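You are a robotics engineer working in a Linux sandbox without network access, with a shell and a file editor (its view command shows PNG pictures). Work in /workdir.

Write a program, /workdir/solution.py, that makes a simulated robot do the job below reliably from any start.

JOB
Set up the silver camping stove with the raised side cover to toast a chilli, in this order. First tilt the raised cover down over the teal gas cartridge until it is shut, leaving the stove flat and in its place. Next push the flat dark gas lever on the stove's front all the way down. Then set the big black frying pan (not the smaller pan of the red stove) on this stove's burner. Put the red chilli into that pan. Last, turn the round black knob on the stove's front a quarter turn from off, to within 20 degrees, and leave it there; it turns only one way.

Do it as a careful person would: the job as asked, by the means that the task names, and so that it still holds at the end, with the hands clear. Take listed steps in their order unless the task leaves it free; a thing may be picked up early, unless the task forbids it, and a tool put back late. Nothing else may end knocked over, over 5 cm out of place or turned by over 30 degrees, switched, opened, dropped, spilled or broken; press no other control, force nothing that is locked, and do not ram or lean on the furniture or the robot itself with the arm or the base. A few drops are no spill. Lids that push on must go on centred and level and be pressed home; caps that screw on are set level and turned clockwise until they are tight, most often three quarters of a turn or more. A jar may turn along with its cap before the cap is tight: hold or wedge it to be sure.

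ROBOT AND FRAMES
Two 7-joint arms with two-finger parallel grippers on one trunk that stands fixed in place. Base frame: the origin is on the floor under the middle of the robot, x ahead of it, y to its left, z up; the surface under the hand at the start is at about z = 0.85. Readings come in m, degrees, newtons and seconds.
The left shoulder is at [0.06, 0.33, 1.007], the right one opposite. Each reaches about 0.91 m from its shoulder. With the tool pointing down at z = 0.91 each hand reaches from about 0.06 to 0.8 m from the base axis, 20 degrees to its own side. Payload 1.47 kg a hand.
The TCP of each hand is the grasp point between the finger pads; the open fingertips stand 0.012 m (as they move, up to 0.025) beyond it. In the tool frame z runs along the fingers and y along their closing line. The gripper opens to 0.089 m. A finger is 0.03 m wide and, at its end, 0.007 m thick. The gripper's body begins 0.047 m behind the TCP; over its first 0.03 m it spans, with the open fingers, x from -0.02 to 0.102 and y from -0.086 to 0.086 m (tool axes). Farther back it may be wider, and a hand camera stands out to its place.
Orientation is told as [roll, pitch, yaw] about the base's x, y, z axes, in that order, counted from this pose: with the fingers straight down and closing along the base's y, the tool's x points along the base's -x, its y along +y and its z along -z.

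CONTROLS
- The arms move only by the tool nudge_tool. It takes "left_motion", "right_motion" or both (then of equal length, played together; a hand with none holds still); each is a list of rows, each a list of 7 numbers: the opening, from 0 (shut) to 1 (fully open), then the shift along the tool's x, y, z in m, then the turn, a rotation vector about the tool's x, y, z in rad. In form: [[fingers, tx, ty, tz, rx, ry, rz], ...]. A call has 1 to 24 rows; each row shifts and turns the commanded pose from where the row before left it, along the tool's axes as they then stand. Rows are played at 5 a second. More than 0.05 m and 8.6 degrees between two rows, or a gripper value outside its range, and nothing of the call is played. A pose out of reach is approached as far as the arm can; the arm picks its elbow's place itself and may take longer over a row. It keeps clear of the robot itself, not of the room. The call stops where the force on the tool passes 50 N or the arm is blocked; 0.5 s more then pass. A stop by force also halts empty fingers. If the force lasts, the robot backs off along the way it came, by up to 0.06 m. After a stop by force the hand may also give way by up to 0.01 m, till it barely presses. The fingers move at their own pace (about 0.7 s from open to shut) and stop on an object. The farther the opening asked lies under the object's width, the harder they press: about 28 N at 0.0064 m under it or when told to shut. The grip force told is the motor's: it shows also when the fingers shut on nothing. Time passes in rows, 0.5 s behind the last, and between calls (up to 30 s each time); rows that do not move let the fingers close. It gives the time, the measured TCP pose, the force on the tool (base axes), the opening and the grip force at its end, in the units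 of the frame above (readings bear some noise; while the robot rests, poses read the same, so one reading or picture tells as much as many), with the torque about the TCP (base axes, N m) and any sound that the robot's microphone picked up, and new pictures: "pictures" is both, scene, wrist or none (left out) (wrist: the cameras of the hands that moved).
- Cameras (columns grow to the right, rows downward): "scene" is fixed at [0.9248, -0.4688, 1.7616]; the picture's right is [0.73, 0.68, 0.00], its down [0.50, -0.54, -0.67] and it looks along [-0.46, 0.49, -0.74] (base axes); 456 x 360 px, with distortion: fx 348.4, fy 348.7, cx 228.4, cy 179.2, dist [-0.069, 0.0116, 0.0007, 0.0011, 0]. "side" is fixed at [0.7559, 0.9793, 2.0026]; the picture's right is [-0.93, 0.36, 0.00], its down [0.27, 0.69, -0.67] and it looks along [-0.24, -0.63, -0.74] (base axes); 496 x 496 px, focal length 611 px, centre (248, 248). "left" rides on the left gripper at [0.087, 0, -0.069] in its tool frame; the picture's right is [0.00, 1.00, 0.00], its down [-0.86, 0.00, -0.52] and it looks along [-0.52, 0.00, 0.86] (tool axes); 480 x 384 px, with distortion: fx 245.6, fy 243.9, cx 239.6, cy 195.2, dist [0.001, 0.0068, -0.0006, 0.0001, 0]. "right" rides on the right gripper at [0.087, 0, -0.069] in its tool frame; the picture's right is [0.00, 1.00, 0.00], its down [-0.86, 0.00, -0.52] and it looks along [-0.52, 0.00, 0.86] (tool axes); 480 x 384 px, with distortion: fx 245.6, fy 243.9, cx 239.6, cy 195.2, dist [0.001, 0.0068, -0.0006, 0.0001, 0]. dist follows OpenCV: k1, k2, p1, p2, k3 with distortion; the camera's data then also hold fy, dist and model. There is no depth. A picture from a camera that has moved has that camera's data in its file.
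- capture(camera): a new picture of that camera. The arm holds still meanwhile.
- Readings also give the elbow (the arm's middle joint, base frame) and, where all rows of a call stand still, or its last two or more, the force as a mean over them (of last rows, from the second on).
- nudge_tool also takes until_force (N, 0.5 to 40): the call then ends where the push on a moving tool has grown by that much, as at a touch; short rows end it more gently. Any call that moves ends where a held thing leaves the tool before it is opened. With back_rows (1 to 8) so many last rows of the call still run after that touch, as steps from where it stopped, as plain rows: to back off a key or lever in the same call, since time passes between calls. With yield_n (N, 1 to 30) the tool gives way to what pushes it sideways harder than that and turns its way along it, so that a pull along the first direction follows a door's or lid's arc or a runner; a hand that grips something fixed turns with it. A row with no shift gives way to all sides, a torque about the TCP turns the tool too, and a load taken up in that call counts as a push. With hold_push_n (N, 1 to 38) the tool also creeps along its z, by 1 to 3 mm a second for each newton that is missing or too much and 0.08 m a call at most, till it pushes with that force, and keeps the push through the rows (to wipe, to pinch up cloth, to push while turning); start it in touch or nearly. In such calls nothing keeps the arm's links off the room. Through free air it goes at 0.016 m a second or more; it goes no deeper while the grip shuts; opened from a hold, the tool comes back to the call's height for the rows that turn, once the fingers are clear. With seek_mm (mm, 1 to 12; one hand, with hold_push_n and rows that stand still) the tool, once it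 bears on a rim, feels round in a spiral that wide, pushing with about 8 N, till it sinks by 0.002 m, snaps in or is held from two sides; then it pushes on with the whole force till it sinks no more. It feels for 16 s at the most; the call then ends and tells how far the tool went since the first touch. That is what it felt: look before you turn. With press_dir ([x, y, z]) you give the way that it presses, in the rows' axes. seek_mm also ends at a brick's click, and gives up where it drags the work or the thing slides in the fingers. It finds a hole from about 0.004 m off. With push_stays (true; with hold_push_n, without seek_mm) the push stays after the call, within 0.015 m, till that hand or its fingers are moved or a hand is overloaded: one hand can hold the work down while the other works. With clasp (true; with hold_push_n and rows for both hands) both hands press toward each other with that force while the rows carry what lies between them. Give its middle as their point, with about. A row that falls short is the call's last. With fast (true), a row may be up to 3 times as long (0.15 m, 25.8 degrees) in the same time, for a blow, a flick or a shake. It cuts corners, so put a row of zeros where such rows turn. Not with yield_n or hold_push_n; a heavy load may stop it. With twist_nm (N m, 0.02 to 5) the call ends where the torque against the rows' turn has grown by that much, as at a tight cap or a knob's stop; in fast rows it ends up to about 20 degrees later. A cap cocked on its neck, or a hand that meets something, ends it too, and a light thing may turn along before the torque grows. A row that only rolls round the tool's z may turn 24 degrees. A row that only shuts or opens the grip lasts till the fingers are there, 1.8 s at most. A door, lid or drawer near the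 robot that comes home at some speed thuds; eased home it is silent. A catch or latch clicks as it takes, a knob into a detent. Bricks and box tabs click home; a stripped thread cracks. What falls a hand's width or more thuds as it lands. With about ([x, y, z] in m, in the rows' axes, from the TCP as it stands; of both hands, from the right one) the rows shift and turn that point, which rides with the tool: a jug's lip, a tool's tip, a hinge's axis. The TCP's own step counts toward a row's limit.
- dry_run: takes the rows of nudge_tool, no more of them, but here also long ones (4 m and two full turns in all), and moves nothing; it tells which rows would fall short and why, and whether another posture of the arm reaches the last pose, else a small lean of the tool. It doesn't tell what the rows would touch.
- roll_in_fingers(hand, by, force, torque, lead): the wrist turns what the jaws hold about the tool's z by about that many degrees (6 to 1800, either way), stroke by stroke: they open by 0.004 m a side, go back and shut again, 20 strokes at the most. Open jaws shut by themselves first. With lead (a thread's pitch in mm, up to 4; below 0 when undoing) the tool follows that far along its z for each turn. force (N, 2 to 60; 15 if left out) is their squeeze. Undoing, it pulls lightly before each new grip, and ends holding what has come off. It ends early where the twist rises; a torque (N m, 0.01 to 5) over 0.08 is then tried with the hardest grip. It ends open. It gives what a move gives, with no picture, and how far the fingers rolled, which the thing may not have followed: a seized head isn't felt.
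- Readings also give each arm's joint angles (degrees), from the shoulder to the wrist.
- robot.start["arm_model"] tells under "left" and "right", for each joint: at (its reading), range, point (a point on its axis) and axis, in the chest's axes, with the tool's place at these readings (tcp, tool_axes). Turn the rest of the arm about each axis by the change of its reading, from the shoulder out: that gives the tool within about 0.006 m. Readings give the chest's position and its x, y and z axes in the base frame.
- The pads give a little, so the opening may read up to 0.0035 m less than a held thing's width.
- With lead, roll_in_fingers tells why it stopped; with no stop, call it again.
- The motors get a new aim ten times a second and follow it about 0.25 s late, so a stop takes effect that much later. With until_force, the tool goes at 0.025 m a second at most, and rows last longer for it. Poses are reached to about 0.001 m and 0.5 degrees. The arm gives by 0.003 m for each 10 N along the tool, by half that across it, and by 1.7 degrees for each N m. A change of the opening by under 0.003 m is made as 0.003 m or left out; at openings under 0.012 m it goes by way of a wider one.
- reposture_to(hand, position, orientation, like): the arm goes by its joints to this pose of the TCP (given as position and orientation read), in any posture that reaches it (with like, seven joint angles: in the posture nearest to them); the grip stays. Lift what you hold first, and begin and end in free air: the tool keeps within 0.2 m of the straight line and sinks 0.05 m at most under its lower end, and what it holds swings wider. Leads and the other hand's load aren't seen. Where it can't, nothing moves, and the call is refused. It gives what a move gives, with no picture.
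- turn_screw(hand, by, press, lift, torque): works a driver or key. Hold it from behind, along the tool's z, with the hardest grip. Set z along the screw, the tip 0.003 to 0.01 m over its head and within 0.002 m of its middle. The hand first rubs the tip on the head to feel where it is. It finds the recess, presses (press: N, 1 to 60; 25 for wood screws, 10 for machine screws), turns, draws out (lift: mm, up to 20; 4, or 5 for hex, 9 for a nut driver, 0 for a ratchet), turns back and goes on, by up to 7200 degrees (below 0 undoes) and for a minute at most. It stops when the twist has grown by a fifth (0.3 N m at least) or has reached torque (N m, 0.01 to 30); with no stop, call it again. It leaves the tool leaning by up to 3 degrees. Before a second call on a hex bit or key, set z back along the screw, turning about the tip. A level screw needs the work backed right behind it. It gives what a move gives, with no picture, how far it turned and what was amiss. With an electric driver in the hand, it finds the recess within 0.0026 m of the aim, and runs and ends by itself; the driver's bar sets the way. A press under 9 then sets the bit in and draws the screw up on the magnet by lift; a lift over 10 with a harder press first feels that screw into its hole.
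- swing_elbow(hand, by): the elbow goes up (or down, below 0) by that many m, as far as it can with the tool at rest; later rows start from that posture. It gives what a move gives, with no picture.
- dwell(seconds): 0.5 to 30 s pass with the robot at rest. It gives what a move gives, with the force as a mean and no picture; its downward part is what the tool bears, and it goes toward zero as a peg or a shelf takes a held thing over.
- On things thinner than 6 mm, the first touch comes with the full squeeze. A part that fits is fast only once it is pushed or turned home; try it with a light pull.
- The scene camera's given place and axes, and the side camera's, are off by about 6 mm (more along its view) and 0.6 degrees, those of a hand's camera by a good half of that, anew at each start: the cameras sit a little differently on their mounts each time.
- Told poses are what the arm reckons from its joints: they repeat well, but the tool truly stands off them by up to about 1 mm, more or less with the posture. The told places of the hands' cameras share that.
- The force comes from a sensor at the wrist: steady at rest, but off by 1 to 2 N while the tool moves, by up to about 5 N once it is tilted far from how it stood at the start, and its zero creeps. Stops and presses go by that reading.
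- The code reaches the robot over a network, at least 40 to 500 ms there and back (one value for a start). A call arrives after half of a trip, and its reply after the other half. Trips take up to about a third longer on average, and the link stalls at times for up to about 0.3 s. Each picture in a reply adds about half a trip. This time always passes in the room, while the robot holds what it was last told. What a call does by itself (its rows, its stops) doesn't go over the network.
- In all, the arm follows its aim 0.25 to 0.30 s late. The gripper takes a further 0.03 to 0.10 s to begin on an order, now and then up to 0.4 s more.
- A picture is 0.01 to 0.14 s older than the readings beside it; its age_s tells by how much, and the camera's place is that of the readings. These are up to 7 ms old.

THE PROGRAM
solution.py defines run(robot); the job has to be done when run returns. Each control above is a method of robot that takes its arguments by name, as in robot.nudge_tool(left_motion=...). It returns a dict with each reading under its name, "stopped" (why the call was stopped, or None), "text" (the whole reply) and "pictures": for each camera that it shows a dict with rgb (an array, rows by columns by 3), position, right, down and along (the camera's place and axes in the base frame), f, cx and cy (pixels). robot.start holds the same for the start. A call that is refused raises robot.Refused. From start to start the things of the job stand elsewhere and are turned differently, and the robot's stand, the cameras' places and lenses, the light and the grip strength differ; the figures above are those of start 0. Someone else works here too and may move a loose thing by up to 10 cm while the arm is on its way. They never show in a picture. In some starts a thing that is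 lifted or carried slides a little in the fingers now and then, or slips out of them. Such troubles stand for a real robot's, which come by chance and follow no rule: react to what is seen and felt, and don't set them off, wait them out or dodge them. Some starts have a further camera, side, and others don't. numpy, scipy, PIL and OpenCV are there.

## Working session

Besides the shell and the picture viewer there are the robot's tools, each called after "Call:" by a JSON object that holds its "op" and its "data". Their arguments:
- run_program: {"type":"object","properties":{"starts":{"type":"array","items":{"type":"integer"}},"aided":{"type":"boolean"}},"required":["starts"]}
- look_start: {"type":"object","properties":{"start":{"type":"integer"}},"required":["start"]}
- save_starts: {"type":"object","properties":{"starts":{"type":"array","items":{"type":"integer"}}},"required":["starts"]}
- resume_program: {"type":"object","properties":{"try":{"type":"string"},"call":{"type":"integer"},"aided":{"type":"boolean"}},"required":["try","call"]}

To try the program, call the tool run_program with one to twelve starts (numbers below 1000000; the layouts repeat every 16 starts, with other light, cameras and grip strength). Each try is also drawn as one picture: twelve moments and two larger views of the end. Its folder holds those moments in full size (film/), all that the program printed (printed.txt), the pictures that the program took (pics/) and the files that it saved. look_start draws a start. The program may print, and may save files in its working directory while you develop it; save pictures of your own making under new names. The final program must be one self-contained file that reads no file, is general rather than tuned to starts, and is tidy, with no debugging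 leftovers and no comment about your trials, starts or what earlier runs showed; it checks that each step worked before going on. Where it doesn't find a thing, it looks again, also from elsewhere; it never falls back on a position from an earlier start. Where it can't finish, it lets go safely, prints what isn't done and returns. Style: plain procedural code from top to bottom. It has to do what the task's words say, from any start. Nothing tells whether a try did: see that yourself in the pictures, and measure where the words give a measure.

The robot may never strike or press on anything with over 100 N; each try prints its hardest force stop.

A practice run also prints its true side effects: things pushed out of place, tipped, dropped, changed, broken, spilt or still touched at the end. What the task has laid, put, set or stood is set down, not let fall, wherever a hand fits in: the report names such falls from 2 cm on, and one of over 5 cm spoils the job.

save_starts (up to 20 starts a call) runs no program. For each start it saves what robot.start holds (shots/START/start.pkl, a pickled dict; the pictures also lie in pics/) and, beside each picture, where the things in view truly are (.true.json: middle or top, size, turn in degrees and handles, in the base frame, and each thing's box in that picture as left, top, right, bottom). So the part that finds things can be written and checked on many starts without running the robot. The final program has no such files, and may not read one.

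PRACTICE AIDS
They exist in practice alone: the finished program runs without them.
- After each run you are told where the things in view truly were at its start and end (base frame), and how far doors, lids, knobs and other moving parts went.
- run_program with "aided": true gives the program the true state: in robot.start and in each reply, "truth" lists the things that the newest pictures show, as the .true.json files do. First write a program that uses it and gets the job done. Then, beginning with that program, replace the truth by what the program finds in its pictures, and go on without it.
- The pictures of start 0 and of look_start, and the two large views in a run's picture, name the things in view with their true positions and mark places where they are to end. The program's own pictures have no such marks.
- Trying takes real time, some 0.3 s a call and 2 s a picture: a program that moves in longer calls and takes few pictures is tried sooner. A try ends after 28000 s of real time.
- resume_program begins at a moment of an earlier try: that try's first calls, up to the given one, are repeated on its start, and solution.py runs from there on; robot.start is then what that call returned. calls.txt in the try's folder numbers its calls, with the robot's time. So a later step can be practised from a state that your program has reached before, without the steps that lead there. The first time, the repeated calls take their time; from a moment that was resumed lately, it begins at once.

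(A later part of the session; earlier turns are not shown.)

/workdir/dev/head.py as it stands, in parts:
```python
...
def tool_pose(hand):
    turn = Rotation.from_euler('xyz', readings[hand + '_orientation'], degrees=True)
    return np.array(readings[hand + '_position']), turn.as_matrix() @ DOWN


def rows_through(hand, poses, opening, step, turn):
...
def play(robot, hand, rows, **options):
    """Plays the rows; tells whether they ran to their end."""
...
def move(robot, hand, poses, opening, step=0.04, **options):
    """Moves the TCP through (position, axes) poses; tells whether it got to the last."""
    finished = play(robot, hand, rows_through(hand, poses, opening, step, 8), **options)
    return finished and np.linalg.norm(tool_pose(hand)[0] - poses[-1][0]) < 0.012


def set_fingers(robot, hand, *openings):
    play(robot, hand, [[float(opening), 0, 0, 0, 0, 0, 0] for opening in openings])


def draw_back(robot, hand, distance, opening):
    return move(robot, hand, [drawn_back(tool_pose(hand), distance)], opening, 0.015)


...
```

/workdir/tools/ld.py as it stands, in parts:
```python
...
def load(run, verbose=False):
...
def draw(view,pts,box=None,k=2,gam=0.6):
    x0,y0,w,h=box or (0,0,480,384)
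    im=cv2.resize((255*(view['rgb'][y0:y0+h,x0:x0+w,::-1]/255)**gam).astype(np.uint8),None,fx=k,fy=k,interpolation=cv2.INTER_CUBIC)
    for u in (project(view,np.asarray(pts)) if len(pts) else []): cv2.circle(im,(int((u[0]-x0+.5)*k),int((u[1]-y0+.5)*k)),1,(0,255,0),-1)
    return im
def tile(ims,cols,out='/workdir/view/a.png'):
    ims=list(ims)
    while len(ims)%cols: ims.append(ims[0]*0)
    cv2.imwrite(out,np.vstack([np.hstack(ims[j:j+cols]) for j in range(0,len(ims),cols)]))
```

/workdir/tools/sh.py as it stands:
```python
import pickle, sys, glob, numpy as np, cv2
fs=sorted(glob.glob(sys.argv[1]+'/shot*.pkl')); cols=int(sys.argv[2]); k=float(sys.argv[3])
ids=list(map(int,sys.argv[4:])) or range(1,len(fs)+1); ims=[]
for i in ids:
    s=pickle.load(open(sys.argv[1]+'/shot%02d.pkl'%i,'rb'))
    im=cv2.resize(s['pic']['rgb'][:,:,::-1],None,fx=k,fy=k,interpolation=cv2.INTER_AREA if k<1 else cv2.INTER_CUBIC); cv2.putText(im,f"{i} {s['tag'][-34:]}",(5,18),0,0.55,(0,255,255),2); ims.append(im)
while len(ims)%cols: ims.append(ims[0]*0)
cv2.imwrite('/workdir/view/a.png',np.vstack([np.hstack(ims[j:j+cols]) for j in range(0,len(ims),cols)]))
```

```bash
cd /workdir && for s in 27 29; do echo == $s; grep "grip_gently\|move_chilli/carry" runs/016_start$s/log.txt | cut -c1-200; done; echo == 30; sed -n 40,100p runs/016_start30/log.txt | cut -c1-200; python3 tools/sh.py runs/016_start30 3 0.8 10 11 12 14 15 16 17 18 20
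```

```text
== 27
g/grip_gently/set_fingers 152.3 [0.7572, 0.5159, 0.8788] [1.4, -6.0, 0.5] F [0.2, 0.3, 0.1] gap 0.0208 0.0 q7 150.5  
g/grip_gently/set_fingers 154.0 [0.7572, 0.516, 0.8788] [1.5, -6.0, 0.5] F [0.2, 0.4, 0.1] gap 0.0192 0.1 q7 150.5  
g/grip_gently/set_fingers 155.7 [0.7573, 0.516, 0.8788] [1.5, -6.0, 0.5] F [0.4, 0.4, 0.1] gap 0.0179 0.1 q7 150.5  
g/grip_gently/set_fingers 157.2 [0.7573, 0.5158, 0.8788] [1.5, -6.0, 0.5] F [0.0, 0.2, 0.1] gap 0.0177 2.0 q7 150.5  
g/grip_gently/set_fingers 158.7 [0.7573, 0.5159, 0.8788] [1.5, -6.0, 0.5] F [0.1, 0.3, 0.2] gap 0.0164 27.4 q7 150.5  
g/grip_gently/set_fingers 159.6 [0.7573, 0.5159, 0.8788] [1.5, -6.0, 0.5] F [0.0, 0.0, 0.1] gap 0.0156 0.0 q7 150.5 STOP stopped in row 1 (left hand): the held thing left the tool; the comman 
g/grip_gently/set_fingers 161.7 [0.7573, 0.516, 0.8788] [1.5, -6.0, 0.5] F [0.0, 0.3, 0.0] gap 0.0148 0.0 q7 150.5  
g/grip_gently/set_fingers 163.4 [0.7573, 0.516, 0.8788] [1.5, -6.0, 0.5] F [0.1, 0.3, 0.1] gap 0.014 0.6 q7 150.5  
g/grip_gently/set_fingers 165.1 [0.7573, 0.516, 0.8788] [1.5, -6.0, 0.5] F [0.1, 0.3, 0.0] gap 0.0133 3.8 q7 150.5  
g/grip_gently/set_fingers 167.1 [0.7573, 0.516, 0.8788] [1.5, -6.0, 0.5] F [0.1, 0.3, 0.1] gap 0.0133 6.2 q7 150.5  
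g/grip_gently/set_fingers 168.6 [0.7573, 0.516, 0.8788] [1.5, -6.0, 0.5] F [0.1, 0.3, 0.2] gap 0.0133 6.5 q7 150.5  
  = grip_gently 0.1261261261261262
move_chilli/carry/move 170.7 [0.7528, 0.515, 0.9175] [1.5, -6.0, 0.5] F [0.1, 0.2, -0.1] gap 0.0133 6.6 q7 151.6  
move_chilli/carry/move 174.8 [0.6517, 0.1459, 1.0206] [1.5, -5.7, -32.0] F [0.2, 0.4, -0.1] gap 0.0133 6.5 q7 150.5  
move_chilli/carry/move 177.5 [0.5525, -0.0457, 1.0202] [1.8, -6.4, -52.4] F [0.5, 0.3, 0.2] gap 0.0133 6.6 q7 152.0  
move_chilli/carry/move 178.8 [0.5519, -0.0464, 0.9794] [1.2, -6.0, -52.0] F [0.2, 0.2, 0.2] gap 0.0133 6.6 q7 150.6  
move_chilli/carry/move 181.3 [0.5518, -0.0457, 0.9633] [1.2, -6.0, -52.0] F [-0.3, 0.2, 0.4] gap 0.0133 6.6 q7 150.1 STOP stopped in row 8 (left hand): the force on the tool changed by as much 
move_chilli/carry/set_fingers 183.0 [0.5519, -0.0458, 0.9634] [1.2, -6.0, -52.5] F [-0.3, 0.1, 0.3] gap 0.0351 0.1 q7 149.6  
== 29
g/grip_gently/set_fingers 119.3 [0.6224, 0.4383, 0.8773] [0.2, 0.2, 53.5] F [0.2, 0.3, -0.1] gap 0.0209 0.0 q7 -144.7  
g/grip_gently/set_fingers 120.7 [0.6224, 0.4383, 0.8773] [0.2, 0.2, 53.4] F [0.3, 0.4, -0.2] gap 0.0198 0.0 q7 -144.7  
g/grip_gently/set_fingers 122.2 [0.6224, 0.4383, 0.8773] [0.2, 0.2, 53.4] F [0.3, 0.1, -0.3] gap 0.0175 0.1 q7 -144.7  
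g/grip_gently/set_fingers 124.2 [0.6224, 0.4383, 0.8773] [0.2, 0.2, 53.4] F [0.5, 0.3, -0.1] gap 0.0171 1.5 q7 -144.7  
g/grip_gently/set_fingers 126.2 [0.6224, 0.4383, 0.8773] [0.2, 0.2, 53.4] F [0.4, 0.2, -0.2] gap 0.0167 0.3 q7 -144.7 STOP stopped in row 3 (left hand): the held thing left the tool; the comman 
g/grip_gently/set_fingers 127.8 [0.6224, 0.4383, 0.8772] [0.2, 0.2, 53.4] F [0.3, 0.4, -0.3] gap 0.0163 2.4 q7 -144.7  
g/grip_gently/set_fingers 129.3 [0.6224, 0.4383, 0.8773] [0.2, 0.2, 53.4] F [0.5, 0.2, -0.3] gap 0.0163 5.4 q7 -144.7  
g/grip_gently/set_fingers 130.7 [0.6224, 0.4383, 0.8773] [0.2, 0.2, 53.4] F [0.4, 0.1, -0.3] gap 0.0163 4.9 q7 -144.7  
  = grip_gently 0.15765765765765774
move_chilli/carry/move 132.4 [0.6219, 0.4377, 0.9171] [-0.2, -0.3, 53.4] F [0.2, 0.2, -0.1] gap 0.0163 4.9 q7 -143.6  
move_chilli/carry/move 136.0 [0.5995, 0.1129, 1.0198] [-0.2, 0.0, 22.4] F [0.1, 0.5, -0.4] gap 0.0163 5.2 q7 -137.6  
move_chilli/carry/move 138.6 [0.4916, -0.0593, 1.0198] [0.0, 0.0, 2.1] F [0.4, 0.2, -0.1] gap 0.016 4.7 q7 -135.3  
move_chilli/carry/move 139.7 [0.4924, -0.059, 0.9792] [-0.2, -0.1, 2.2] F [-0.1, 0.2, 0.4] gap 0.016 5.3 q7 -135.3  
move_chilli/carry/move 142.2 [0.4918, -0.0604, 0.9607] [-0.3, -0.2, 2.1] F [0.2, 0.2, 0.9] gap 0.0156 3.6 q7 -135.1 STOP stopped in row 8 (left hand): the force on the tool changed by as much 
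move_chilli/carry/set_fingers 143.9 [0.4915, -0.0594, 0.9607] [-0.3, -0.2, 2.1] F [0.1, 0.1, 0.1] gap 0.0353 0.0 q7 -135.1  
== 30
search_pan/look_from/move 58.1 [0.4601, 0.2467, 1.2236] [0.2, 5.2, 4.8] F [-0.2, 0.0, 0.2] gap 0.0888 0.0 q7 -163.8  
  shot 9 search_pan
  = fit_rim (array([0.6202, 0.2019, 0.    , 0.    ]), np.float32(0.903734))
  = handle_yaw 0.0
search_pan/look_from/move 60.6 [0.5723, 0.2006, 1.146] [-0.1, 7.8, 2.3] F [-0.5, -0.1, -0.1] gap 0.0888 0.0 q7 -165.8  
  shot 10 search_pan
  = fit_rim (array([0.6195, 0.2017, 0.    , 0.    ]), np.float32(0.9217227))
  = handle_yaw 0.0
set_pan/move_pan/move 64.6 [0.48, 0.2821, 0.963] [-30.0, 0.2, 60.1] F [0.3, 0.4, -0.1] gap 0.0263 0.0 q7 -131.7  
set_pan/move_pan/move 67.0 [0.5002, 0.2706, 0.9258] [-29.9, 0.2, 60.0] F [0.0, 0.2, 0.1] gap 0.0269 0.0 q7 -136.7  
  shot 11 set_pan/move_pan
  = fit_rim (array([0.6195, 0.1989, 0.    , 0.    ]), np.float32(0.5681411))
set_pan/move_pan/move 69.5 [0.5196, 0.2599, 0.8872] [-30.1, -0.5, 60.1] F [0.1, 0.3, 0.2] gap 0.0263 0.0 q7 -148.3  
  shot 12 set_pan/move_pan
  = fit_rim (array([0.6192, 0.1982, 0.    , 0.    ]), np.float32(0.30921575))
set_pan/move_pan/set_fingers 71.3 [0.5203, 0.2591, 0.8879] [-29.9, -0.5, 60.0] F [0.3, -1.6, 3.2] gap 0.0028 25.6 q7 -147.2  
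move_pan/carry/move 73.1 [0.5196, 0.2603, 0.9613] [-30.1, -0.1, 60.1] F [0.4, 0.2, 0.2] gap 0.0 22.4 q7 -130.1 STOP stopped in row 7 (left hand): the held thing left the tool; the comman 
move_pan/carry/set_fingers 74.5 [0.5196, 0.2604, 0.9611] [-30.1, -0.1, 60.1] F [0.3, 0.7, -0.2] gap 0.0 22.5 q7 -130.1  
move_pan/carry/set_fingers 76.1 [0.5196, 0.2604, 0.9611] [-30.1, -0.1, 60.1] F [0.2, 0.6, -0.2] gap 0.0221 0.2 q7 -130.1  
carry/draw_back/move 77.9 [0.4847, 0.2804, 1.0301] [-30.2, -0.1, 60.1] F [0.5, -0.1, -0.3] gap 0.0221 0.1 q7 -124.6  
look_at_burner/go_home/move 79.1 [0.4849, 0.2798, 1.1296] [-30.0, -0.1, 60.2] F [0.0, 0.3, -0.4] gap 0.0221 0.1 q7 -119.7  
look_at_burner/go_home/move 82.2 [0.42, 0.2701, 1.2202] [-0.1, 0.0, 15.2] F [-0.1, -0.1, 0.1] gap 0.0888 0.1 q7 -152.6  
check_stove/look_from/move 84.3 [0.5324, -0.1984, 1.0709] [0.2, 4.0, 0.1] F [0.1, 0.5, 0.7] gap 0.0888 0.1 q7 -166.3  
  shot 13 check_stove
  strength 0.66
  = fit_stove [ 0.6143 -0.1441  0.     -0.0133]
look_at_burner/look_from/move 85.7 [0.5301, -0.1095, 1.1451] [0.2, 3.8, 0.0] F [-0.1, 0.3, 0.1] gap 0.0888 0.0 q7 -157.1  
  shot 14 look_at_burner
look_at_burner/go_home/move 89.8 [0.3606, -0.3311, 1.1984] [0.1, -0.3, -25.0] F [-0.1, 0.2, 0.0] gap 0.0888 0.1 q7 -146.3  
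  = fit_rim (array([ 0.6896, -0.1149,  0.081 , -0.0133]), np.float32(0.098199695))
search_pan/look_from/move 91.0 [0.4604, 0.2476, 1.2246] [0.0, 5.0, 4.9] F [-0.2, 1.0, 0.3] gap 0.0888 0.0 q7 -163.8  
  shot 15 search_pan
  = fit_rim (array([0.629 , 0.2047, 0.    , 0.    ]), np.float32(0.8858244))
  = handle_yaw -1.0
search_pan/look_from/move 92.9 [0.5805, 0.2029, 1.1399] [-0.1, 8.5, 2.9] F [0.1, 0.1, -0.4] gap 0.0888 0.0 q7 -166.5  
  shot 16 search_pan
  = fit_rim (array([0.63  , 0.2042, 0.    , 0.    ]), np.float32(0.9160928))
  = handle_yaw -1.0
set_pan/move_pan/move 96.2 [0.4936, 0.2878, 0.9659] [-30.3, -0.3, 58.8] F [-0.5, 0.3, -0.5] gap 0.0269 0.0 q7 -132.1  
set_pan/move_pan/move 98.6 [0.5115, 0.2749, 0.9262] [-29.8, -0.1, 58.7] F [-0.1, 0.2, -0.3] gap 0.0269 0.1 q7 -137.6  
  shot 17 set_pan/move_pan
  = fit_rim (array([ 0.6295,  0.2019,  0.    , -1.    ]), np.float32(0.5915073))
set_pan/move_pan/move 101.2 [0.5309, 0.264, 0.8875] [-29.9, -0.1, 59.2] F [0.0, 0.5, -0.1] gap 0.0269 0.1 q7 -150.5  
  shot 18 set_pan/move_pan
  = fit_rim (array([ 0.6297,  0.2014,  0.    , -1.    ]), np.float32(0.33607683))
set_pan/move_pan/set_fingers 103.0 [0.5317, 0.2629, 0.8883] [-30.0, 0.3, 59.1] F [0.7, -2.1, 2.3] gap 0.0028 25.4 q7 -150.9  
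move_pan/carry/move 105.8 [0.5285, 0.2653, 1.0108] [-30.0, 0.1, 59.2] F [-0.2, 0.0, -5.6] gap 0.0031 25.4 q7 -125.5  
move_pan/carry/move 109.0 [0.5111, -0.0573, 1.0117] [-30.2, -0.2, 59.5] F [0.8, 0.6, -5.5] gap 0.0031 25.4 q7 -69.1  
move_pan/carry/move 112.8 [0.5109, -0.0573, 0.9747] [-31.0, 0.5, 60.0] F [0.1, 0.4, -1.4] gap 0.0028 25.2 q7 -65.6 STOP stopped in row 16 (left hand): the force on the tool changed by as muc 
move_pan/carry/set_fingers 114.8 [0.5108, -0.0572, 0.9748] [-31.1, 0.6, 60.0] F [0.0, 0.4, -0.1] gap 0.0221 0.0 q7 -65.5  
carry/draw_back/move 116.7 [0.4764, -0.0376, 1.0435] [-30.2, 0.0, 60.5] F [0.3, 0.3, -0.4] gap 0.0221 0.2 q7 -69.7  
look_at_burner/go_home/move 117.9 [0.4725, -0.0339, 1.1296] [-30.2, 0.0, 60.5] F [0.5, 1.1, -0.8] gap 0.0221 0.0 q7 -73.2  
look_at_burner/go_home/move 121.7 [0.4201, 0.2705, 1.2201] [0.1, -0.1, 15.4] F [0.1, 0.0, 0.2] gap 0.0888 0.0 q7 -152.4  
check_stove/look_from/move 123.8 [0.5318, -0.1988, 1.0708] [0.1, 3.9, -0.2] F [0.1, -0.1, 0.5] gap 0.0888 0.0 q7 -166.0  
  shot 19 check_stove
  strength 0.69
  = fit_stove [ 0.6136 -0.1434  0.      0.2867]
look_at_burner/look_from/move 125.2 [0.5289, -0.1094, 1.1451] [0.1, 4.0, 0.3] F [0.4, 0.2, 0.0] gap 0.0888 0.2 q7 -157.5  
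  shot 20 look_at_burner
look_at_burner/go_home/move 127.8 [0.3601, -0.3291, 1.1999] [0.0, 0.0, -24.8] F [-0.1, 0.3, -0.1] gap 0.0888 0.0 q7 -146.8  
  = fit_rim (array([ 0.6156, -0.1121,  0.081 ,  0.2867]), np.float32(0.89003843))
```

View /workdir/view/a.png

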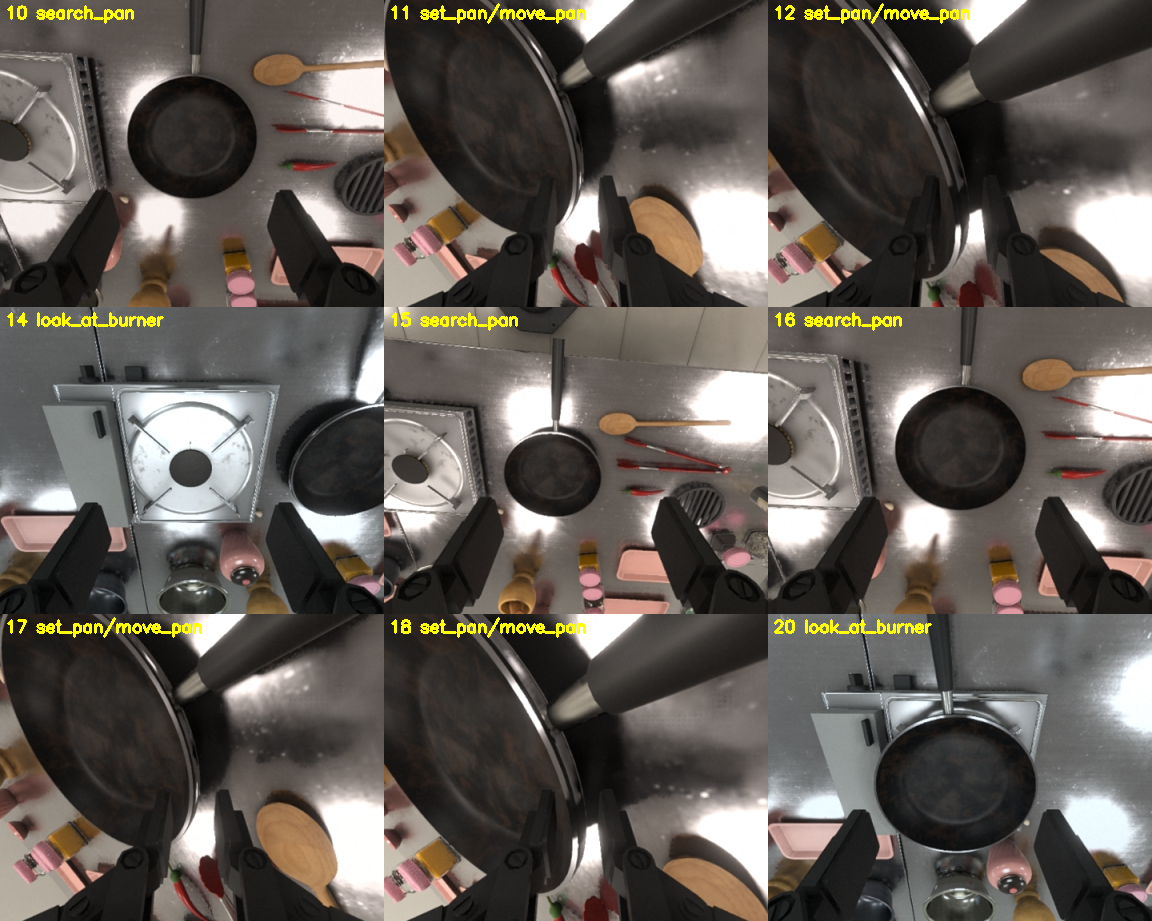

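```bash
cd /workdir
cat > dev/drop.py <<'E'
# ---- development only: injected drop
_carry = carry; DROPPED = []
def carry(robot, way, opening, force, release):
    is_pan = opening == 0
    if DROPPED or is_pan != (DROP == 'pan'):
        return _carry(robot, way, opening, force, release)
    DROPPED.append(1)
    f = FRACTION
    leg = 1 + int(f); f = f % 1
    for i in range(1, leg + 1): move(robot, 'left', [way[i]], opening, 0.012 if i == 1 else 0.025)
    rows = rows_through('left', [way[leg + 1]], opening, 0.025, 8)
    k = int(f * len(rows))
    for r in rows[k:k + 3]: r[0] = opening + 0.14
    play(robot, 'left', rows[:k + 3])
    print('DROP at', FRACTION, tool_pose('left')[0])
    set_fingers(robot, 'left', opening, opening, opening)
    if not is_pan:
        for pose in way[1:leg + 1][::-1]: move(robot, 'left', [pose], opening, 0.025)
        move(robot, 'left', [way[0]], opening, 0.003, until_force=force)
    set_fingers(robot, 'left', release, release, release)
    draw_back(robot, 'left', 0.08, release)
E
grep -n "" runs/016_start29/calls.txt | sed -n 36,50p; grep -n "search_pan\|push_lever/go_home" runs/016_start29/log.txt | cut -c1-80
```

```text
36:36 46.8 s nudge_tool
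37:37 52.4 s nudge_tool
38:38 54.9 s nudge_tool
39:39 56.2 s nudge_tool
40:40 57.5 s reposture_to
41:41 59.0 s nudge_tool
42:42 59.3 s dry_run
43:43 60.4 s nudge_tool
44:44 60.6 s capture
45:45 61.1 s dry_run
46:46 62.5 s nudge_tool
47:47 62.7 s capture
48:48 66.0 s nudge_tool
49:49 68.6 s nudge_tool
50:50 68.8 s capture
38:push_lever/go_home/move 56.2 [0.3549, -0.1464, 1.1301] [0.2, -0.2, 0.0] F [0.
39:push_lever/go_home/move 59.0 [0.3605, -0.3298, 1.1993] [0.0, 0.1, -25.1] F [-
40:search_pan/look_from/move 60.4 [0.4593, 0.2474, 1.2249] [0.0, 5.0, 4.9] F [-0
41:  shot 9 search_pan
44:search_pan/look_from/move 62.5 [0.4692, 0.2443, 1.1421] [-0.1, 7.9, 4.9] F [-
45:  shot 10 search_pan
```

```bash
cd /workdir && cat > dev/pantest.py <<'E'
DROP = 'pan'
_run = run
def put_chilli(robot, stove, done): return False
def run(robot):
    global FRACTION
    key = int(round(robot.start['left_position'][0] * 1e4))
    FRACTION = FRACTIONS.get(key, 0.5)
    _run(robot)
E
python3 - <<'E'
import pickle
fr={}
for s,f in zip((1,2,4,5,7,12),(0.2,0.35,0.45,0.55,0.68,0.82)):
    d=pickle.load(open('/workdir/shots/%d/start.pkl'%s,'rb')); fr[int(round(d['left_position'][0]*1e4))]=f
open('/workdir/dev/fr.py','w').write('FRACTIONS = %r\n'%fr); print(fr)
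E
cat dev/head.py dev/see.py dev/steps.py dev/tail.py dev/drop.py dev/fr.py dev/pantest.py > solution.py
```

```text
{3596: 0.2, 3571: 0.35, 3716: 0.45, 3718: 0.55, 3585: 0.68, 3765: 0.82}
```

Call:
{"op": "run_program", "data": {"starts": [1,2,4,5,7,12], "aided": true}}

```text
start 1: the program ran to its end; ended at 155 s after 101 calls; force stops 0; side effects: none; picture: runs/017_start1/film.png
truly, at the start (base frame, m): silver stove cartridge cover middle [0.562, -0.266, 0.96], turned to 70.0 degrees (shut 0.0, open 110.0); silver stove gas lever middle [0.417, -0.146, 0.898], slid to 0.0 (shut 0.0, open 0.022); frying pan middle [0.485, 0.25, 0.884], turned 180.0 degrees; silver stove ring top [0.565, -0.058, 0.931], turned 180.0 degrees; chilli middle [0.759, 0.435, 0.86], turned -148.0 degrees; silver stove knob middle [0.42, -0.213, 0.885], turned to 0.0 degrees (shut 0.0, open 140.0); silver stove middle [0.565, -0.093, 0.894], turned 180.0 degrees; silver stove gas valve middle [0.463, -0.213, 0.895], slid to 0.0 (shut 0.0, open 0.011); gas cartridge middle [0.565, -0.213, 0.902], turned 7.0 degrees
truly, at the end (base frame, m): silver stove cartridge cover middle [0.562, -0.215, 0.934], turned to -0.0 degrees (shut 0.0, open 110.0); silver stove gas lever middle [0.417, -0.146, 0.876], slid to 0.022 (shut 0.0, open 0.022); frying pan middle [0.481, -0.064, 0.965], turned -176.0 degrees; silver stove ring top [0.565, -0.058, 0.931], turned 180.0 degrees; chilli middle [0.759, 0.435, 0.86], turned -148.0 degrees; silver stove knob middle [0.42, -0.213, 0.885], turned to 0.0 degrees (shut 0.0, open 140.0); silver stove middle [0.565, -0.093, 0.894], turned 180.0 degrees; silver stove gas valve middle [0.474, -0.213, 0.895], slid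 to 0.011 (shut 0.0, open 0.011); gas cartridge middle [0.566, -0.213, 0.902], turned 64.0 degrees; wooden spoon middle [0.43, 0.5, 0.858], turned -85.0 degrees; silver stove cartridge clamp middle [0.658, -0.213, 0.908], slid to 0.0122 (shut 0.0, open 0.012); lemongrass stalk middle [0.569, -0.479, 0.858], turned 167.0 degrees
truly, parts that move: silver stove cartridge cover turns from 0 (shut) to 110 (open) degrees: 70 at the start, -0 to 70 on the way, -0 at the end; silver stove gas lever slides from 0 (shut) to 22 (open) mm: 0 at the start, 0 to 22 on the way, 22 at the end; silver stove knob turns from 0 (shut) to 140 (open) degrees: 0 at the start, 0 to 0 on the way, 0 at the end; silver stove gas valve slides from 0 (shut) to 11 (open) mm: 0 at the start, 0 to 11 on the way, 11 at the end; silver stove cartridge clamp slides from 0 (shut) to 12 (open) mm: 0 at the start, 0 to 12.2 on the way, 12.2 at the end
DROP at 0.2 [0.4644 0.188  1.0122]
Not done: put the chilli into the pan; turn the knob a quarter turn.

start 2: the program ran to its end; ended at 145 s after 101 calls; force stops 0; side effects: none; picture: runs/017_start2/film.png
truly, at the start (base frame, m): silver stove cartridge cover middle [0.477, -0.219, 0.96], turned to 70.1 degrees (shut 0.0, open 110.0); silver stove gas lever middle [0.323, -0.11, 0.898], slid to 0.0 (shut 0.0, open 0.022); frying pan middle [0.485, 0.3, 0.884], turned 180.0 degrees; silver stove ring top [0.464, -0.011, 0.931], turned -176.0 degrees; chilli middle [0.783, 0.348, 0.86], turned -16.0 degrees; silver stove knob middle [0.331, -0.176, 0.885], turned to 0.0 degrees (shut 0.0, open 140.0); silver stove middle [0.467, -0.046, 0.894], turned -176.0 degrees; silver stove gas valve middle [0.374, -0.173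, 0.895], slid to 0.0 (shut 0.0, open 0.011); gas cartridge middle [0.476, -0.166, 0.902], turned -5.0 degrees; silver stove cartridge clamp middle [0.581, -0.158, 0.908], slid to 0.0 (shut 0.0, open 0.012)
truly, at the end (base frame, m): silver stove cartridge cover middle [0.473, -0.168, 0.934], turned to -0.0 degrees (shut 0.0, open 110.0); silver stove gas lever middle [0.323, -0.11, 0.876], slid to 0.022 (shut 0.0, open 0.022); frying pan middle [0.379, -0.023, 0.965], turned -172.0 degrees; silver stove ring top [0.465, -0.012, 0.931], turned -176.0 degrees; chilli middle [0.783, 0.348, 0.86], turned -16.0 degrees; silver stove knob middle [0.33, -0.176, 0.885], turned to 0.0 degrees (shut 0.0, open 140.0); silver stove middle [0.467, -0.046, 0.894], turned -176.0 degrees; silver stove gas valve middle [0.385, -0.173, 0.895], slid to 0.011 (shut 0.0, open 0.011); gas cartridge middle [0.476, -0.166, 0.902], turned -65.0 degrees; silver stove cartridge clamp middle [0.569, -0.16, 0.908], slid to 0.0122 (shut 0.0, open 0.012); lemongrass stalk middle [0.569, -0.429, 0.858], turned 167.0 degrees; lemongrass stalk middle [0.579, -0.464, 0.857], turned 172.0 degrees; wooden spoon middle [0.43, 0.55, 0.858], turned -85.0 degrees
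truly, parts that move: silver stove cartridge cover turns from 0 (shut) to 110 (open) degrees: 70.1 at the start, -0 to 70.1 on the way, -0 at the end; silver stove gas lever slides from 0 (shut) to 22 (open) mm: 0 at the start, 0 to 22 on the way, 22 at the end; silver stove knob turns from 0 (shut) to 140 (open) degrees: 0 at the start, 0 to 0 on the way, 0 at the end; silver stove gas valve slides from 0 (shut) to 11 (open) mm: 0 at the start, 0 to 11 on the way, 11 at the end; silver stove cartridge clamp slides from 0 (shut) to 12 (open) mm: 0 at the start, 0 to 12.2 on the way, 12.2 at the end
DROP at 0.35 [0.4135 0.1979 1.0116]
Not done: put the chilli into the pan; turn the knob a quarter turn.

start 4: the program ran to its end; ended at 120 s after 85 calls; force stops 0; side effects: none; picture: runs/017_start4/film.png
truly, at the start (base frame, m): silver stove cartridge cover middle [0.469, -0.261, 0.96], turned to 70.1 degrees (shut 0.0, open 110.0); silver stove gas lever middle [0.342, -0.122, 0.898], slid to 0.0 (shut 0.0, open 0.022); frying pan middle [0.485, 0.25, 0.884], turned 180.0 degrees; silver stove ring top [0.501, -0.056, 0.931], turned 172.0 degrees; chilli middle [0.701, 0.473, 0.86], turned 38.0 degrees; silver stove knob middle [0.335, -0.188, 0.885], turned to 0.0 degrees (shut 0.0, open 140.0); silver stove middle [0.496, -0.09, 0.894], turned 172.0 degrees; silver stove gas valve middle [0.378, -0.195, 0.895], slid to 0.0 (shut 0.0, open 0.011); gas cartridge middle [0.479, -0.209, 0.902], turned -20.0 degrees; silver stove cartridge clamp middle [0.583, -0.224, 0.908], slid to 0.0 (shut 0.0, open 0.012)
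truly, at the end (base frame, m): silver stove cartridge cover middle [0.476, -0.21, 0.934], turned to -0.0 degrees (shut 0.0, open 110.0); silver stove gas lever middle [0.342, -0.121, 0.876], slid to 0.022 (shut 0.0, open 0.022); frying pan middle [0.479, 0.116, 0.93], turned -157.0 degrees; silver stove ring top [0.501, -0.056, 0.931], turned 172.0 degrees; chilli middle [0.701, 0.473, 0.86], turned 38.0 degrees; silver stove knob middle [0.335, -0.188, 0.885], turned to 0.0 degrees (shut 0.0, open 140.0); silver stove middle [0.496, -0.09, 0.894], turned 172.0 degrees; gas cartridge middle [0.48, -0.209, 0.902], turned 81.0 degrees; wooden spoon middle [0.43, 0.5, 0.858], turned -85.0 degrees; lemongrass stalk middle [0.569, -0.479, 0.858], turned 167.0 degrees
truly, parts that move: silver stove cartridge cover turns from 0 (shut) to 110 (open) degrees: 70.1 at the start, -0 to 70.1 on the way, -0 at the end; silver stove gas lever slides from 0 (shut) to 22 (open) mm: 0 at the start, 0 to 22 on the way, 22 at the end; silver stove knob turns from 0 (shut) to 140 (open) degrees: 0 at the start, 0 to 0 on the way, 0 at the end; silver stove gas valve slides from 0 (shut) to 11 (open) mm: 0 at the start, 0 to 11 on the way, 11 at the end; silver stove cartridge clamp slides from 0 (shut) to 12 (open) mm: 0 at the start, 0 to 12.2 on the way, 12.2 at the end
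DROP at 0.45 [0.4275 0.1253 1.0128]
Not done: set the pan on the burner; put the chilli into the pan; turn the knob a quarter turn.

start 5: the program ran to its end; ended at 118 s after 85 calls; force stops 0; side effects: pan was dropped, not set down; picture: runs/017_start5/film.png
truly, at the start (base frame, m): silver stove cartridge cover middle [0.612, -0.266, 0.96], turned to 70.0 degrees (shut 0.0, open 110.0); silver stove gas lever middle [0.467, -0.146, 0.898], slid to 0.0 (shut 0.0, open 0.022); frying pan middle [0.535, 0.25, 0.884], turned 180.0 degrees; silver stove ring top [0.615, -0.058, 0.931], turned 180.0 degrees; chilli middle [0.791, 0.324, 0.86], turned 101.0 degrees; silver stove knob middle [0.47, -0.213, 0.885], turned to 0.0 degrees (shut 0.0, open 140.0); silver stove middle [0.615, -0.093, 0.894], turned 180.0 degrees; chopping block middle [0.638, -0.705, 0.87], turned 180.0 degrees
truly, at the end (base frame, m): silver stove cartridge cover middle [0.612, -0.215, 0.934], turned to -0.0 degrees (shut 0.0, open 110.0); silver stove gas lever middle [0.467, -0.146, 0.876], slid to 0.022 (shut 0.0, open 0.022); frying pan middle [0.565, 0.026, 0.946], turned -157.0 degrees; silver stove ring top [0.615, -0.058, 0.931], turned 180.0 degrees; chilli middle [0.791, 0.324, 0.86], turned 101.0 degrees; silver stove knob middle [0.47, -0.213, 0.885], turned to 0.0 degrees (shut 0.0, open 140.0); silver stove middle [0.615, -0.093, 0.894], turned 180.0 degrees; silver stove gas valve middle [0.524, -0.213, 0.895], slid to 0.011 (shut 0.0, open 0.011); gas cartridge middle [0.616, -0.213, 0.902], turned 56.0 degrees; wooden spoon middle [0.48, 0.5, 0.858], turned -85.0 degrees
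truly, parts that move: silver stove cartridge cover turns from 0 (shut) to 110 (open) degrees: 70 at the start, -0 to 70 on the way, -0 at the end; silver stove gas lever slides from 0 (shut) to 22 (open) mm: 0 at the start, 0 to 22 on the way, 22 at the end; silver stove knob turns from 0 (shut) to 140 (open) degrees: 0 at the start, 0 to 0 on the way, 0 at the end; silver stove gas valve slides from 0 (shut) to 11 (open) mm: 0 at the start, 0 to 11 on the way, 11 at the end; silver stove cartridge clamp slides from 0 (shut) to 12 (open) mm: 0 at the start, 0 to 12.2 on the way, 12.2 at the end
DROP at 0.55 [0.5127 0.0682 1.0125]
Not done: set the pan on the burner; put the chilli into the pan; turn the knob a quarter turn.

start 7: the program ran to its end; ended at 102 s after 88 calls; force stops 0; side effects: pan was dropped, not set down; picture: runs/017_start7/film.png
truly, at the start (base frame, m): silver stove cartridge cover middle [0.492, -0.266, 0.96], turned to 70.1 degrees (shut 0.0, open 110.0); silver stove gas lever middle [0.351, -0.14, 0.898], slid to 0.0 (shut 0.0, open 0.022); frying pan middle [0.435, 0.25, 0.884], turned 180.0 degrees; silver stove ring top [0.503, -0.058, 0.931], turned 178.0 degrees; chilli middle [0.733, 0.462, 0.86], turned -83.0 degrees; silver stove knob middle [0.351, -0.207, 0.885], turned to 0.0 degrees (shut 0.0, open 140.0); silver stove middle [0.501, -0.093, 0.894], turned 178.0 degrees; chopping block middle [0.538, -0.705, 0.87], turned 180.0 degrees; lemongrass stalk middle [0.529, -0.514, 0.857], turned 172.0 degrees; lemongrass stalk middle [0.519, -0.479, 0.858], turned 167.0 degrees
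truly, at the end (base frame, m): silver stove cartridge cover middle [0.494, -0.214, 0.934], turned to -0.0 degrees (shut 0.0, open 110.0); silver stove gas lever middle [0.351, -0.14, 0.876], slid to 0.022 (shut 0.0, open 0.022); frying pan middle [0.424, 0.2, 0.895], turned 147.0 degrees; silver stove ring top [0.503, -0.058, 0.931], turned 178.0 degrees; chilli middle [0.733, 0.462, 0.86], turned -83.0 degrees; silver stove knob middle [0.351, -0.207, 0.885], turned to 0.0 degrees (shut 0.0, open 140.0); silver stove middle [0.501, -0.093, 0.894], turned 178.0 degrees; silver stove gas valve middle [0.406, -0.209, 0.895], slid to 0.011 (shut 0.0, open 0.011); gas cartridge middle [0.497, -0.213, 0.902], turned 41.0 degrees; silver stove cartridge clamp middle [0.59, -0.217, 0.908], slid to 0.0122 (shut 0.0, open 0.012); lemongrass stalk middle [0.519, -0.479, 0.858], turned 167.0 degrees; wooden spoon middle [0.38, 0.5, 0.858], turned -85.0 degrees; lemongrass stalk middle [0.529, -0.514, 0.857], turned 172.0 degrees
truly, parts that move: silver stove cartridge cover turns from 0 (shut) to 110 (open) degrees: 70.1 at the start, -0 to 70.1 on the way, -0 at the end; silver stove gas lever slides from 0 (shut) to 22 (open) mm: 0 at the start, 0 to 22 on the way, 22 at the end; silver stove knob turns from 0 (shut) to 140 (open) degrees: 0 at the start, 0 to 0 on the way, 0 at the end; silver stove gas valve slides from 0 (shut) to 11 (open) mm: 0 at the start, 0 to 11 on the way, 11 at the end; silver stove cartridge clamp slides from 0 (shut) to 12 (open) mm: 0 at the start, 0 to 12.2 on the way, 12.2 at the end
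DROP at 0.68 [0.4053 0.0456 1.0127]
Not done: set the pan on the burner; put the chilli into the pan; turn the knob a quarter turn.

start 12: the program ran to its end; ended at 170 s after 133 calls; force stops 0; side effects: frying pan was let fall 4 cm into its place; picture: runs/017_start12/film.png
truly, at the start (base frame, m): silver stove cartridge cover middle [0.562, -0.316, 0.96], turned to 70.0 degrees (shut 0.0, open 110.0); silver stove gas lever middle [0.417, -0.196, 0.898], slid to 0.0 (shut 0.0, open 0.022); frying pan middle [0.485, 0.2, 0.884], turned 180.0 degrees; silver stove ring top [0.565, -0.108, 0.931], turned 180.0 degrees; chilli middle [0.72, 0.454, 0.86], turned -148.0 degrees; silver stove knob middle [0.42, -0.263, 0.885], turned to 0.0 degrees (shut 0.0, open 140.0); silver stove middle [0.565, -0.143, 0.894], turned 180.0 degrees; silver stove gas valve middle [0.463, -0.263, 0.895], slid to 0.0 (shut 0.0, open 0.011); gas cartridge middle [0.565, -0.263, 0.902], turned 7.0 degrees
truly, at the end (base frame, m): silver stove cartridge cover middle [0.562, -0.265, 0.934], turned to -0.0 degrees (shut 0.0, open 110.0); silver stove gas lever middle [0.417, -0.196, 0.876], slid to 0.022 (shut 0.0, open 0.022); frying pan middle [0.488, -0.066, 0.964], turned -172.0 degrees; silver stove ring top [0.565, -0.108, 0.931], turned 180.0 degrees; chilli middle [0.72, 0.454, 0.86], turned -148.0 degrees; silver stove knob middle [0.42, -0.263, 0.885], turned to 0.0 degrees (shut 0.0, open 140.0); silver stove middle [0.565, -0.143, 0.894], turned 180.0 degrees; silver stove gas valve middle [0.474, -0.263, 0.895], slid to 0.011 (shut 0.0, open 0.011); gas cartridge middle [0.566, -0.263, 0.902], turned 55.0 degrees; wooden spoon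 middle [0.43, 0.45, 0.858], turned -85.0 degrees; silver stove cartridge clamp middle [0.658, -0.263, 0.908], slid to 0.0122 (shut 0.0, open 0.012); tongs middle [0.534, 0.493, 0.865], turned -95.0 degrees
truly, parts that move: silver stove cartridge cover turns from 0 (shut) to 110 (open) degrees: 70 at the start, -0 to 70 on the way, -0 at the end; silver stove gas lever slides from 0 (shut) to 22 (open) mm: 0 at the start, 0 to 22 on the way, 22 at the end; silver stove knob turns from 0 (shut) to 140 (open) degrees: 0 at the start, 0 to 0 on the way, 0 at the end; silver stove gas valve slides from 0 (shut) to 11 (open) mm: 0 at the start, 0 to 11 on the way, 11 at the end; silver stove cartridge clamp slides from 0 (shut) to 12 (open) mm: 0 at the start, 0 to 12.2 on the way, 12.2 at the end
DROP at 0.82 [ 0.4621 -0.0569  1.012 ]
Not done: set the pan on the burner; put the chilli into the pan; turn the knob a quarter turn.
```

```bash
cd /workdir && for s in 2 4 5 7 12; do echo == $s; sed -n '/DROP\|carry\/set_fingers/,$p' runs/017_start$s/log.txt | grep "= fit_rim\|handle\|move_pan\|carry/move\|shot" | cut -c1-170; done; python3 - <<'E'
exec(open('/workdir/tools/ld.py').read())
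ims=[]
for s in (2,4,5,7,12):
    S=load('runs/017_start%d'%s)
    for i in (13,14,15):
        if i<len(S):
            im=cv2.resize(draw(S[i]['view'],[],k=1,gam=0.75),None,fx=0.85,fy=0.85,interpolation=cv2.INTER_AREA); cv2.putText(im,S[i]['id']+' '+S[i]['tag'],(5,18),0,0.5,(0,255,255),1); ims.append(im)
    print(s,S[13]['truth']['frying pan'])
tile(ims,3)
E
```

```text
== 2
move_pan/carry/set_fingers 81.7 [0.4135, 0.1979, 1.0123] [-29.8, 0.2, 61.8] F [0.4, -0.3, 0.4] gap 0.0 23.2 q7 -111.0  
move_pan/carry/set_fingers 83.5 [0.4135, 0.1979, 1.0123] [-29.8, 0.2, 61.8] F [0.3, 0.0, 0.3] gap 0.0221 0.0 q7 -111.0  
  shot 13 check_stove
  shot 14 look_at_burner
  = fit_rim (array([ 0.4241, -0.0991,  0.081 ,  3.7576]), np.float32(0.08252789))
  shot 15 search_pan
  = fit_rim (array([0.5417, 0.2647, 0.    , 0.    ]), np.float32(0.89884967))
  = handle_yaw 23.0
  shot 16 search_pan
  = fit_rim (array([0.5415, 0.2644, 0.    , 0.    ]), np.float32(0.9119504))
  = handle_yaw 23.0
set_pan/move_pan/move 104.8 [0.3813, 0.2838, 0.9655] [-29.8, 0.1, 82.9] F [0.3, -0.1, 0.3] gap 0.0269 0.1 q7 -91.8  
set_pan/move_pan/move 107.3 [0.4041, 0.281, 0.9265] [-30.4, -0.1, 82.8] F [0.5, 0.2, 0.4] gap 0.0269 0.0 q7 -91.7  
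  shot 17 set_pan/move_pan
  = fit_rim (array([ 0.5412,  0.2597,  0.    , 23.    ]), np.float32(0.5017424))
set_pan/move_pan/move 110.2 [0.4263, 0.279, 0.8865] [-29.8, 0.4, 83.3] F [0.3, 0.2, 0.4] gap 0.0269 0.1 q7 -91.6  
  shot 18 set_pan/move_pan
  = fit_rim (array([ 0.5412,  0.2589,  0.    , 23.    ]), np.float32(0.34092683))
set_pan/move_pan/set_fingers 112.2 [0.4271, 0.2785, 0.8878] [-29.5, 0.1, 83.2] F [0.2, 0.0, 3.3] gap 0.0028 25.8 q7 -91.3  
carry/carry/move 115.1 [0.4248, 0.2797, 1.0107] [-30.2, -0.1, 83.2] F [0.7, 0.4, -5.2] gap 0.0032 25.3 q7 -92.0  
carry/carry/move 118.1 [0.3588, 0.0335, 1.0125] [-29.9, -0.2, 63.4] F [0.5, 0.4, -5.0] gap 0.0032 25.1 q7 -76.3  
carry/carry/move 122.6 [0.3584, 0.0343, 0.9683] [-30.6, -0.2, 63.9] F [0.7, 0.1, -1.1] gap 0.0028 25.7 q7 -74.6 STOP stopped in row 18 (left hand): the force on the tool 
  shot 19 check_stove
  shot 20 look_at_burner
  = fit_rim (array([ 0.4623, -0.0113,  0.081 ,  3.7576]), np.float32(0.87267137))
== 4
move_pan/carry/set_fingers 86.1 [0.4274, 0.1255, 1.0125] [-30.2, -0.1, 54.8] F [-0.1, 0.2, 0.4] gap 0.0 21.2 q7 -108.4  
move_pan/carry/set_fingers 87.8 [0.4274, 0.1255, 1.0125] [-30.2, -0.1, 54.8] F [-0.1, 0.1, 0.4] gap 0.022 0.1 q7 -108.4  
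  shot 13 check_stove
  shot 14 look_at_burner
  = fit_rim (array([ 0.5002, -0.1318,  0.081 , -7.9146]), np.float32(0.098063774))
  shot 15 search_pan
  = fit_rim (array([0.5765, 0.1177, 0.    , 0.    ]), np.float32(0.48047847))
  shot 16 search_pan
  = fit_rim (array([0.7585, 0.4705, 0.    , 0.    ]), np.float32(0.13984258))
  shot 17 search_pan
  = fit_rim (array([0.5678, 0.1313, 0.    , 0.    ]), np.float32(0.33634546))
  shot 18 search_pan
  = fit_rim (array([0.5525, 0.1432, 0.    , 0.    ]), np.float32(0.29246828))
== 5
move_pan/carry/set_fingers 84.0 [0.5127, 0.0672, 1.0126] [-29.9, 0.4, 59.4] F [0.1, -0.4, -0.1] gap 0.0 22.8 q7 -94.3  
move_pan/carry/set_fingers 85.5 [0.5127, 0.0672, 1.0126] [-29.9, 0.4, 59.4] F [0.0, -0.3, -0.1] gap 0.022 0.0 q7 -94.3  
  shot 13 check_stove
  shot 14 look_at_burner
  = fit_rim (array([ 0.6349,  0.0421,  0.081 , -0.0495]), np.float32(0.2855431))
  shot 15 search_pan
  = fit_rim (array([0.6595, 0.0382, 0.    , 0.    ]), np.float32(0.2538174))
  shot 16 search_pan
  = fit_rim (array([0.5507, 0.8233, 0.    , 0.    ]), np.float32(0.14811598))
  shot 17 search_pan
  = fit_rim (array([ 0.8435, -0.098 ,  0.    ,  0.    ]), np.float32(0.15552144))
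  shot 18 search_pan
  = fit_rim (array([ 0.6645, -0.0011,  0.    ,  0.    ]), np.float32(0.14876916))
== 7
move_pan/carry/set_fingers 74.1 [0.4051, 0.0457, 1.0126] [-30.1, -0.1, 57.6] F [1.4, 0.8, 1.0] gap 0.0 22.6 q7 -92.2  
move_pan/carry/set_fingers 75.8 [0.4051, 0.0457, 1.0126] [-30.1, -0.1, 57.6] F [1.4, 0.8, 1.1] gap 0.0221 0.1 q7 -92.2  
  shot 13 check_stove
  shot 14 look_at_burner
  = fit_rim (array([ 0.5073,  0.0229,  0.081 , -2.5517]), np.float32(0.084573634))
  shot 15 search_pan
  = fit_rim (array([0.492 , 0.1502, 0.    , 0.    ]), np.float32(0.44022125))
  shot 16 search_pan
  = fit_rim (array([0.5907, 0.79  , 0.    , 0.    ]), np.float32(0.18371184))
  shot 17 search_pan
  = fit_rim (array([0.5105, 0.138 , 0.    , 0.    ]), np.float32(0.5083733))
  = handle_yaw None
  shot 18 search_pan
  = fit_rim (array([0.4903, 0.1468, 0.    , 0.    ]), np.float32(0.37793586))
  = handle_yaw -34.0
  shot 19 search_pan
  = fit_rim (array([0.5347, 0.1202, 0.    , 0.    ]), np.float32(0.4013395))
== 12
move_pan/carry/set_fingers 73.5 [0.4614, -0.0558, 1.0123] [-30.2, -0.1, 60.0] F [0.1, 0.3, 0.0] gap 0.0 23.0 q7 -65.4  
move_pan/carry/set_fingers 75.0 [0.4614, -0.0558, 1.0123] [-30.2, -0.1, 60.0] F [0.2, 0.1, -0.2] gap 0.0221 0.1 q7 -65.4  
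  shot 13 check_stove
  shot 14 look_at_burner
  = fit_rim (array([ 0.5693, -0.0563,  0.081 , -0.1247]), np.float32(0.53328997))
  = handle_yaw 9.0
set_pan/move_pan/move 92.1 [0.4187, 0.0006, 1.0474] [-30.3, -0.1, 68.7] F [0.1, 0.0, 0.0] gap 0.0267 0.0 q7 -63.9  
set_pan/move_pan/move 94.6 [0.4403, -0.0066, 1.0071] [-29.9, 0.3, 69.2] F [0.0, 0.1, -0.2] gap 0.0267 0.0 q7 -59.8  
  shot 15 set_pan/move_pan
  = fit_rim (array([ 0.6005, -0.04  ,  0.081 ,  9.    ]), np.float32(0.27809826))
move_pan/draw_back/move 96.2 [0.4193, 0.0016, 1.0461] [-29.9, 0.3, 69.2] F [0.1, 0.3, -0.3] gap 0.0267 0.1 q7 -63.6  
  shot 16 check_stove
  shot 17 look_at_burner
  = fit_rim (array([ 0.5694, -0.0562,  0.081 , -0.1247]), np.float32(0.5321426))
  = handle_yaw 9.0
set_pan/move_pan/move 111.6 [0.4192, 0.0008, 1.0477] [-29.8, 0.3, 69.0] F [0.3, 0.1, 0.0] gap 0.0267 0.1 q7 -63.4  
set_pan/move_pan/move 114.1 [0.44, -0.0062, 1.0065] [-30.0, -0.1, 69.0] F [0.0, 0.0, -0.1] gap 0.0267 0.0 q7 -59.1  
  shot 18 set_pan/move_pan
  = fit_rim (array([ 0.6006, -0.0389,  0.081 ,  9.    ]), np.float32(0.290114))
move_pan/draw_back/move 115.7 [0.4186, 0.0013, 1.0455] [-30.0, 0.0, 69.0] F [-0.2, -0.6, -0.7] gap 0.0267 0.1 q7 -63.9  
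  shot 19 check_stove
  shot 20 look_at_burner
  = fit_rim (array([ 0.5694, -0.0562,  0.081 ,  0.0253]), np.float32(0.53031355))
  = handle_yaw 9.0
set_pan/move_pan/move 132.0 [0.4187, 0.0014, 1.047] [-30.1, 0.0, 68.7] F [0.2, 0.2, -0.2] gap 0.0264 0.0 q7 -64.1  
set_pan/move_pan/move 134.5 [0.44, -0.0067, 1.0072] [-30.0, 0.0, 69.1] F [0.2, 0.2, -0.2] gap 0.0264 0.1 q7 -59.4  
  shot 21 set_pan/move_pan
  = fit_rim (array([ 0.6007, -0.0392,  0.081 ,  9.    ]), np.float32(0.28435335))
move_pan/draw_back/move 135.9 [0.4194, 0.0012, 1.0464] [-30.1, 0.0, 69.1] F [0.5, -0.1, 0.3] gap 0.0264 0.0 q7 -63.2  
  shot 22 check_stove
  shot 23 look_at_burner
  = fit_rim (array([ 0.5695, -0.0563,  0.081 , -0.1247]), np.float32(0.52352387))
  = handle_yaw 9.0
set_pan/move_pan/move 150.9 [0.4192, 0.001, 1.0458] [-30.2, -0.1, 69.0] F [0.0, 0.1, 0.0] gap 0.0264 0.1 q7 -63.1  
set_pan/move_pan/move 153.3 [0.4399, -0.0063, 1.0076] [-29.8, 0.3, 69.0] F [0.3, 0.2, -0.3] gap 0.0264 0.0 q7 -59.8  
  shot 24 set_pan/move_pan
  = fit_rim (array([ 0.6008, -0.04  ,  0.081 ,  9.    ]), np.float32(0.29160216))
move_pan/draw_back/move 155.1 [0.4193, 0.0016, 1.0468] [-29.8, 0.3, 69.0] F [0.2, 0.0, -0.8] gap 0.0264 0.2 q7 -63.6  
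  shot 25 check_stove
  shot 26 look_at_burner
  = fit_rim (array([ 0.5695, -0.0559,  0.081 ,  0.1753]), np.float32(0.522832))
  = handle_yaw 9.0
2 {'name': 'frying pan', 'centre': [0.463, 0.229, 0.884], 'size': [0.411, 0.24, 0.069], 'yaw': -157.0, 'tilt': 0, 'foot_top_z': [0.85, 0.919]}
4 {'name': 'frying pan', 'centre': [0.479, 0.116, 0.93], 'size': [0.411, 0.24, 0.069], 'yaw': -157.0, 'tilt': 21, 'foot_top_z': [0.821, 1.04]}
5 {'name': 'frying pan', 'centre': [0.565, 0.026, 0.946], 'size': [0.411, 0.24, 0.069], 'yaw': -157.0, 'tilt': 13, 'foot_top_z': [0.862, 1.031]}
7 {'name': 'frying pan', 'centre': [0.424, 0.2, 0.895], 'size': [0.411, 0.24, 0.069], 'yaw': 147.0, 'tilt': 22, 'foot_top_z': [0.782, 1.008]}
12 {'name': 'frying pan', 'centre': [0.488, -0.066, 0.964], 'size': [0.411, 0.24, 0.069], 'yaw': -172.0, 'tilt': 4, 'foot_top_z': [0.914, 1.014]}
```

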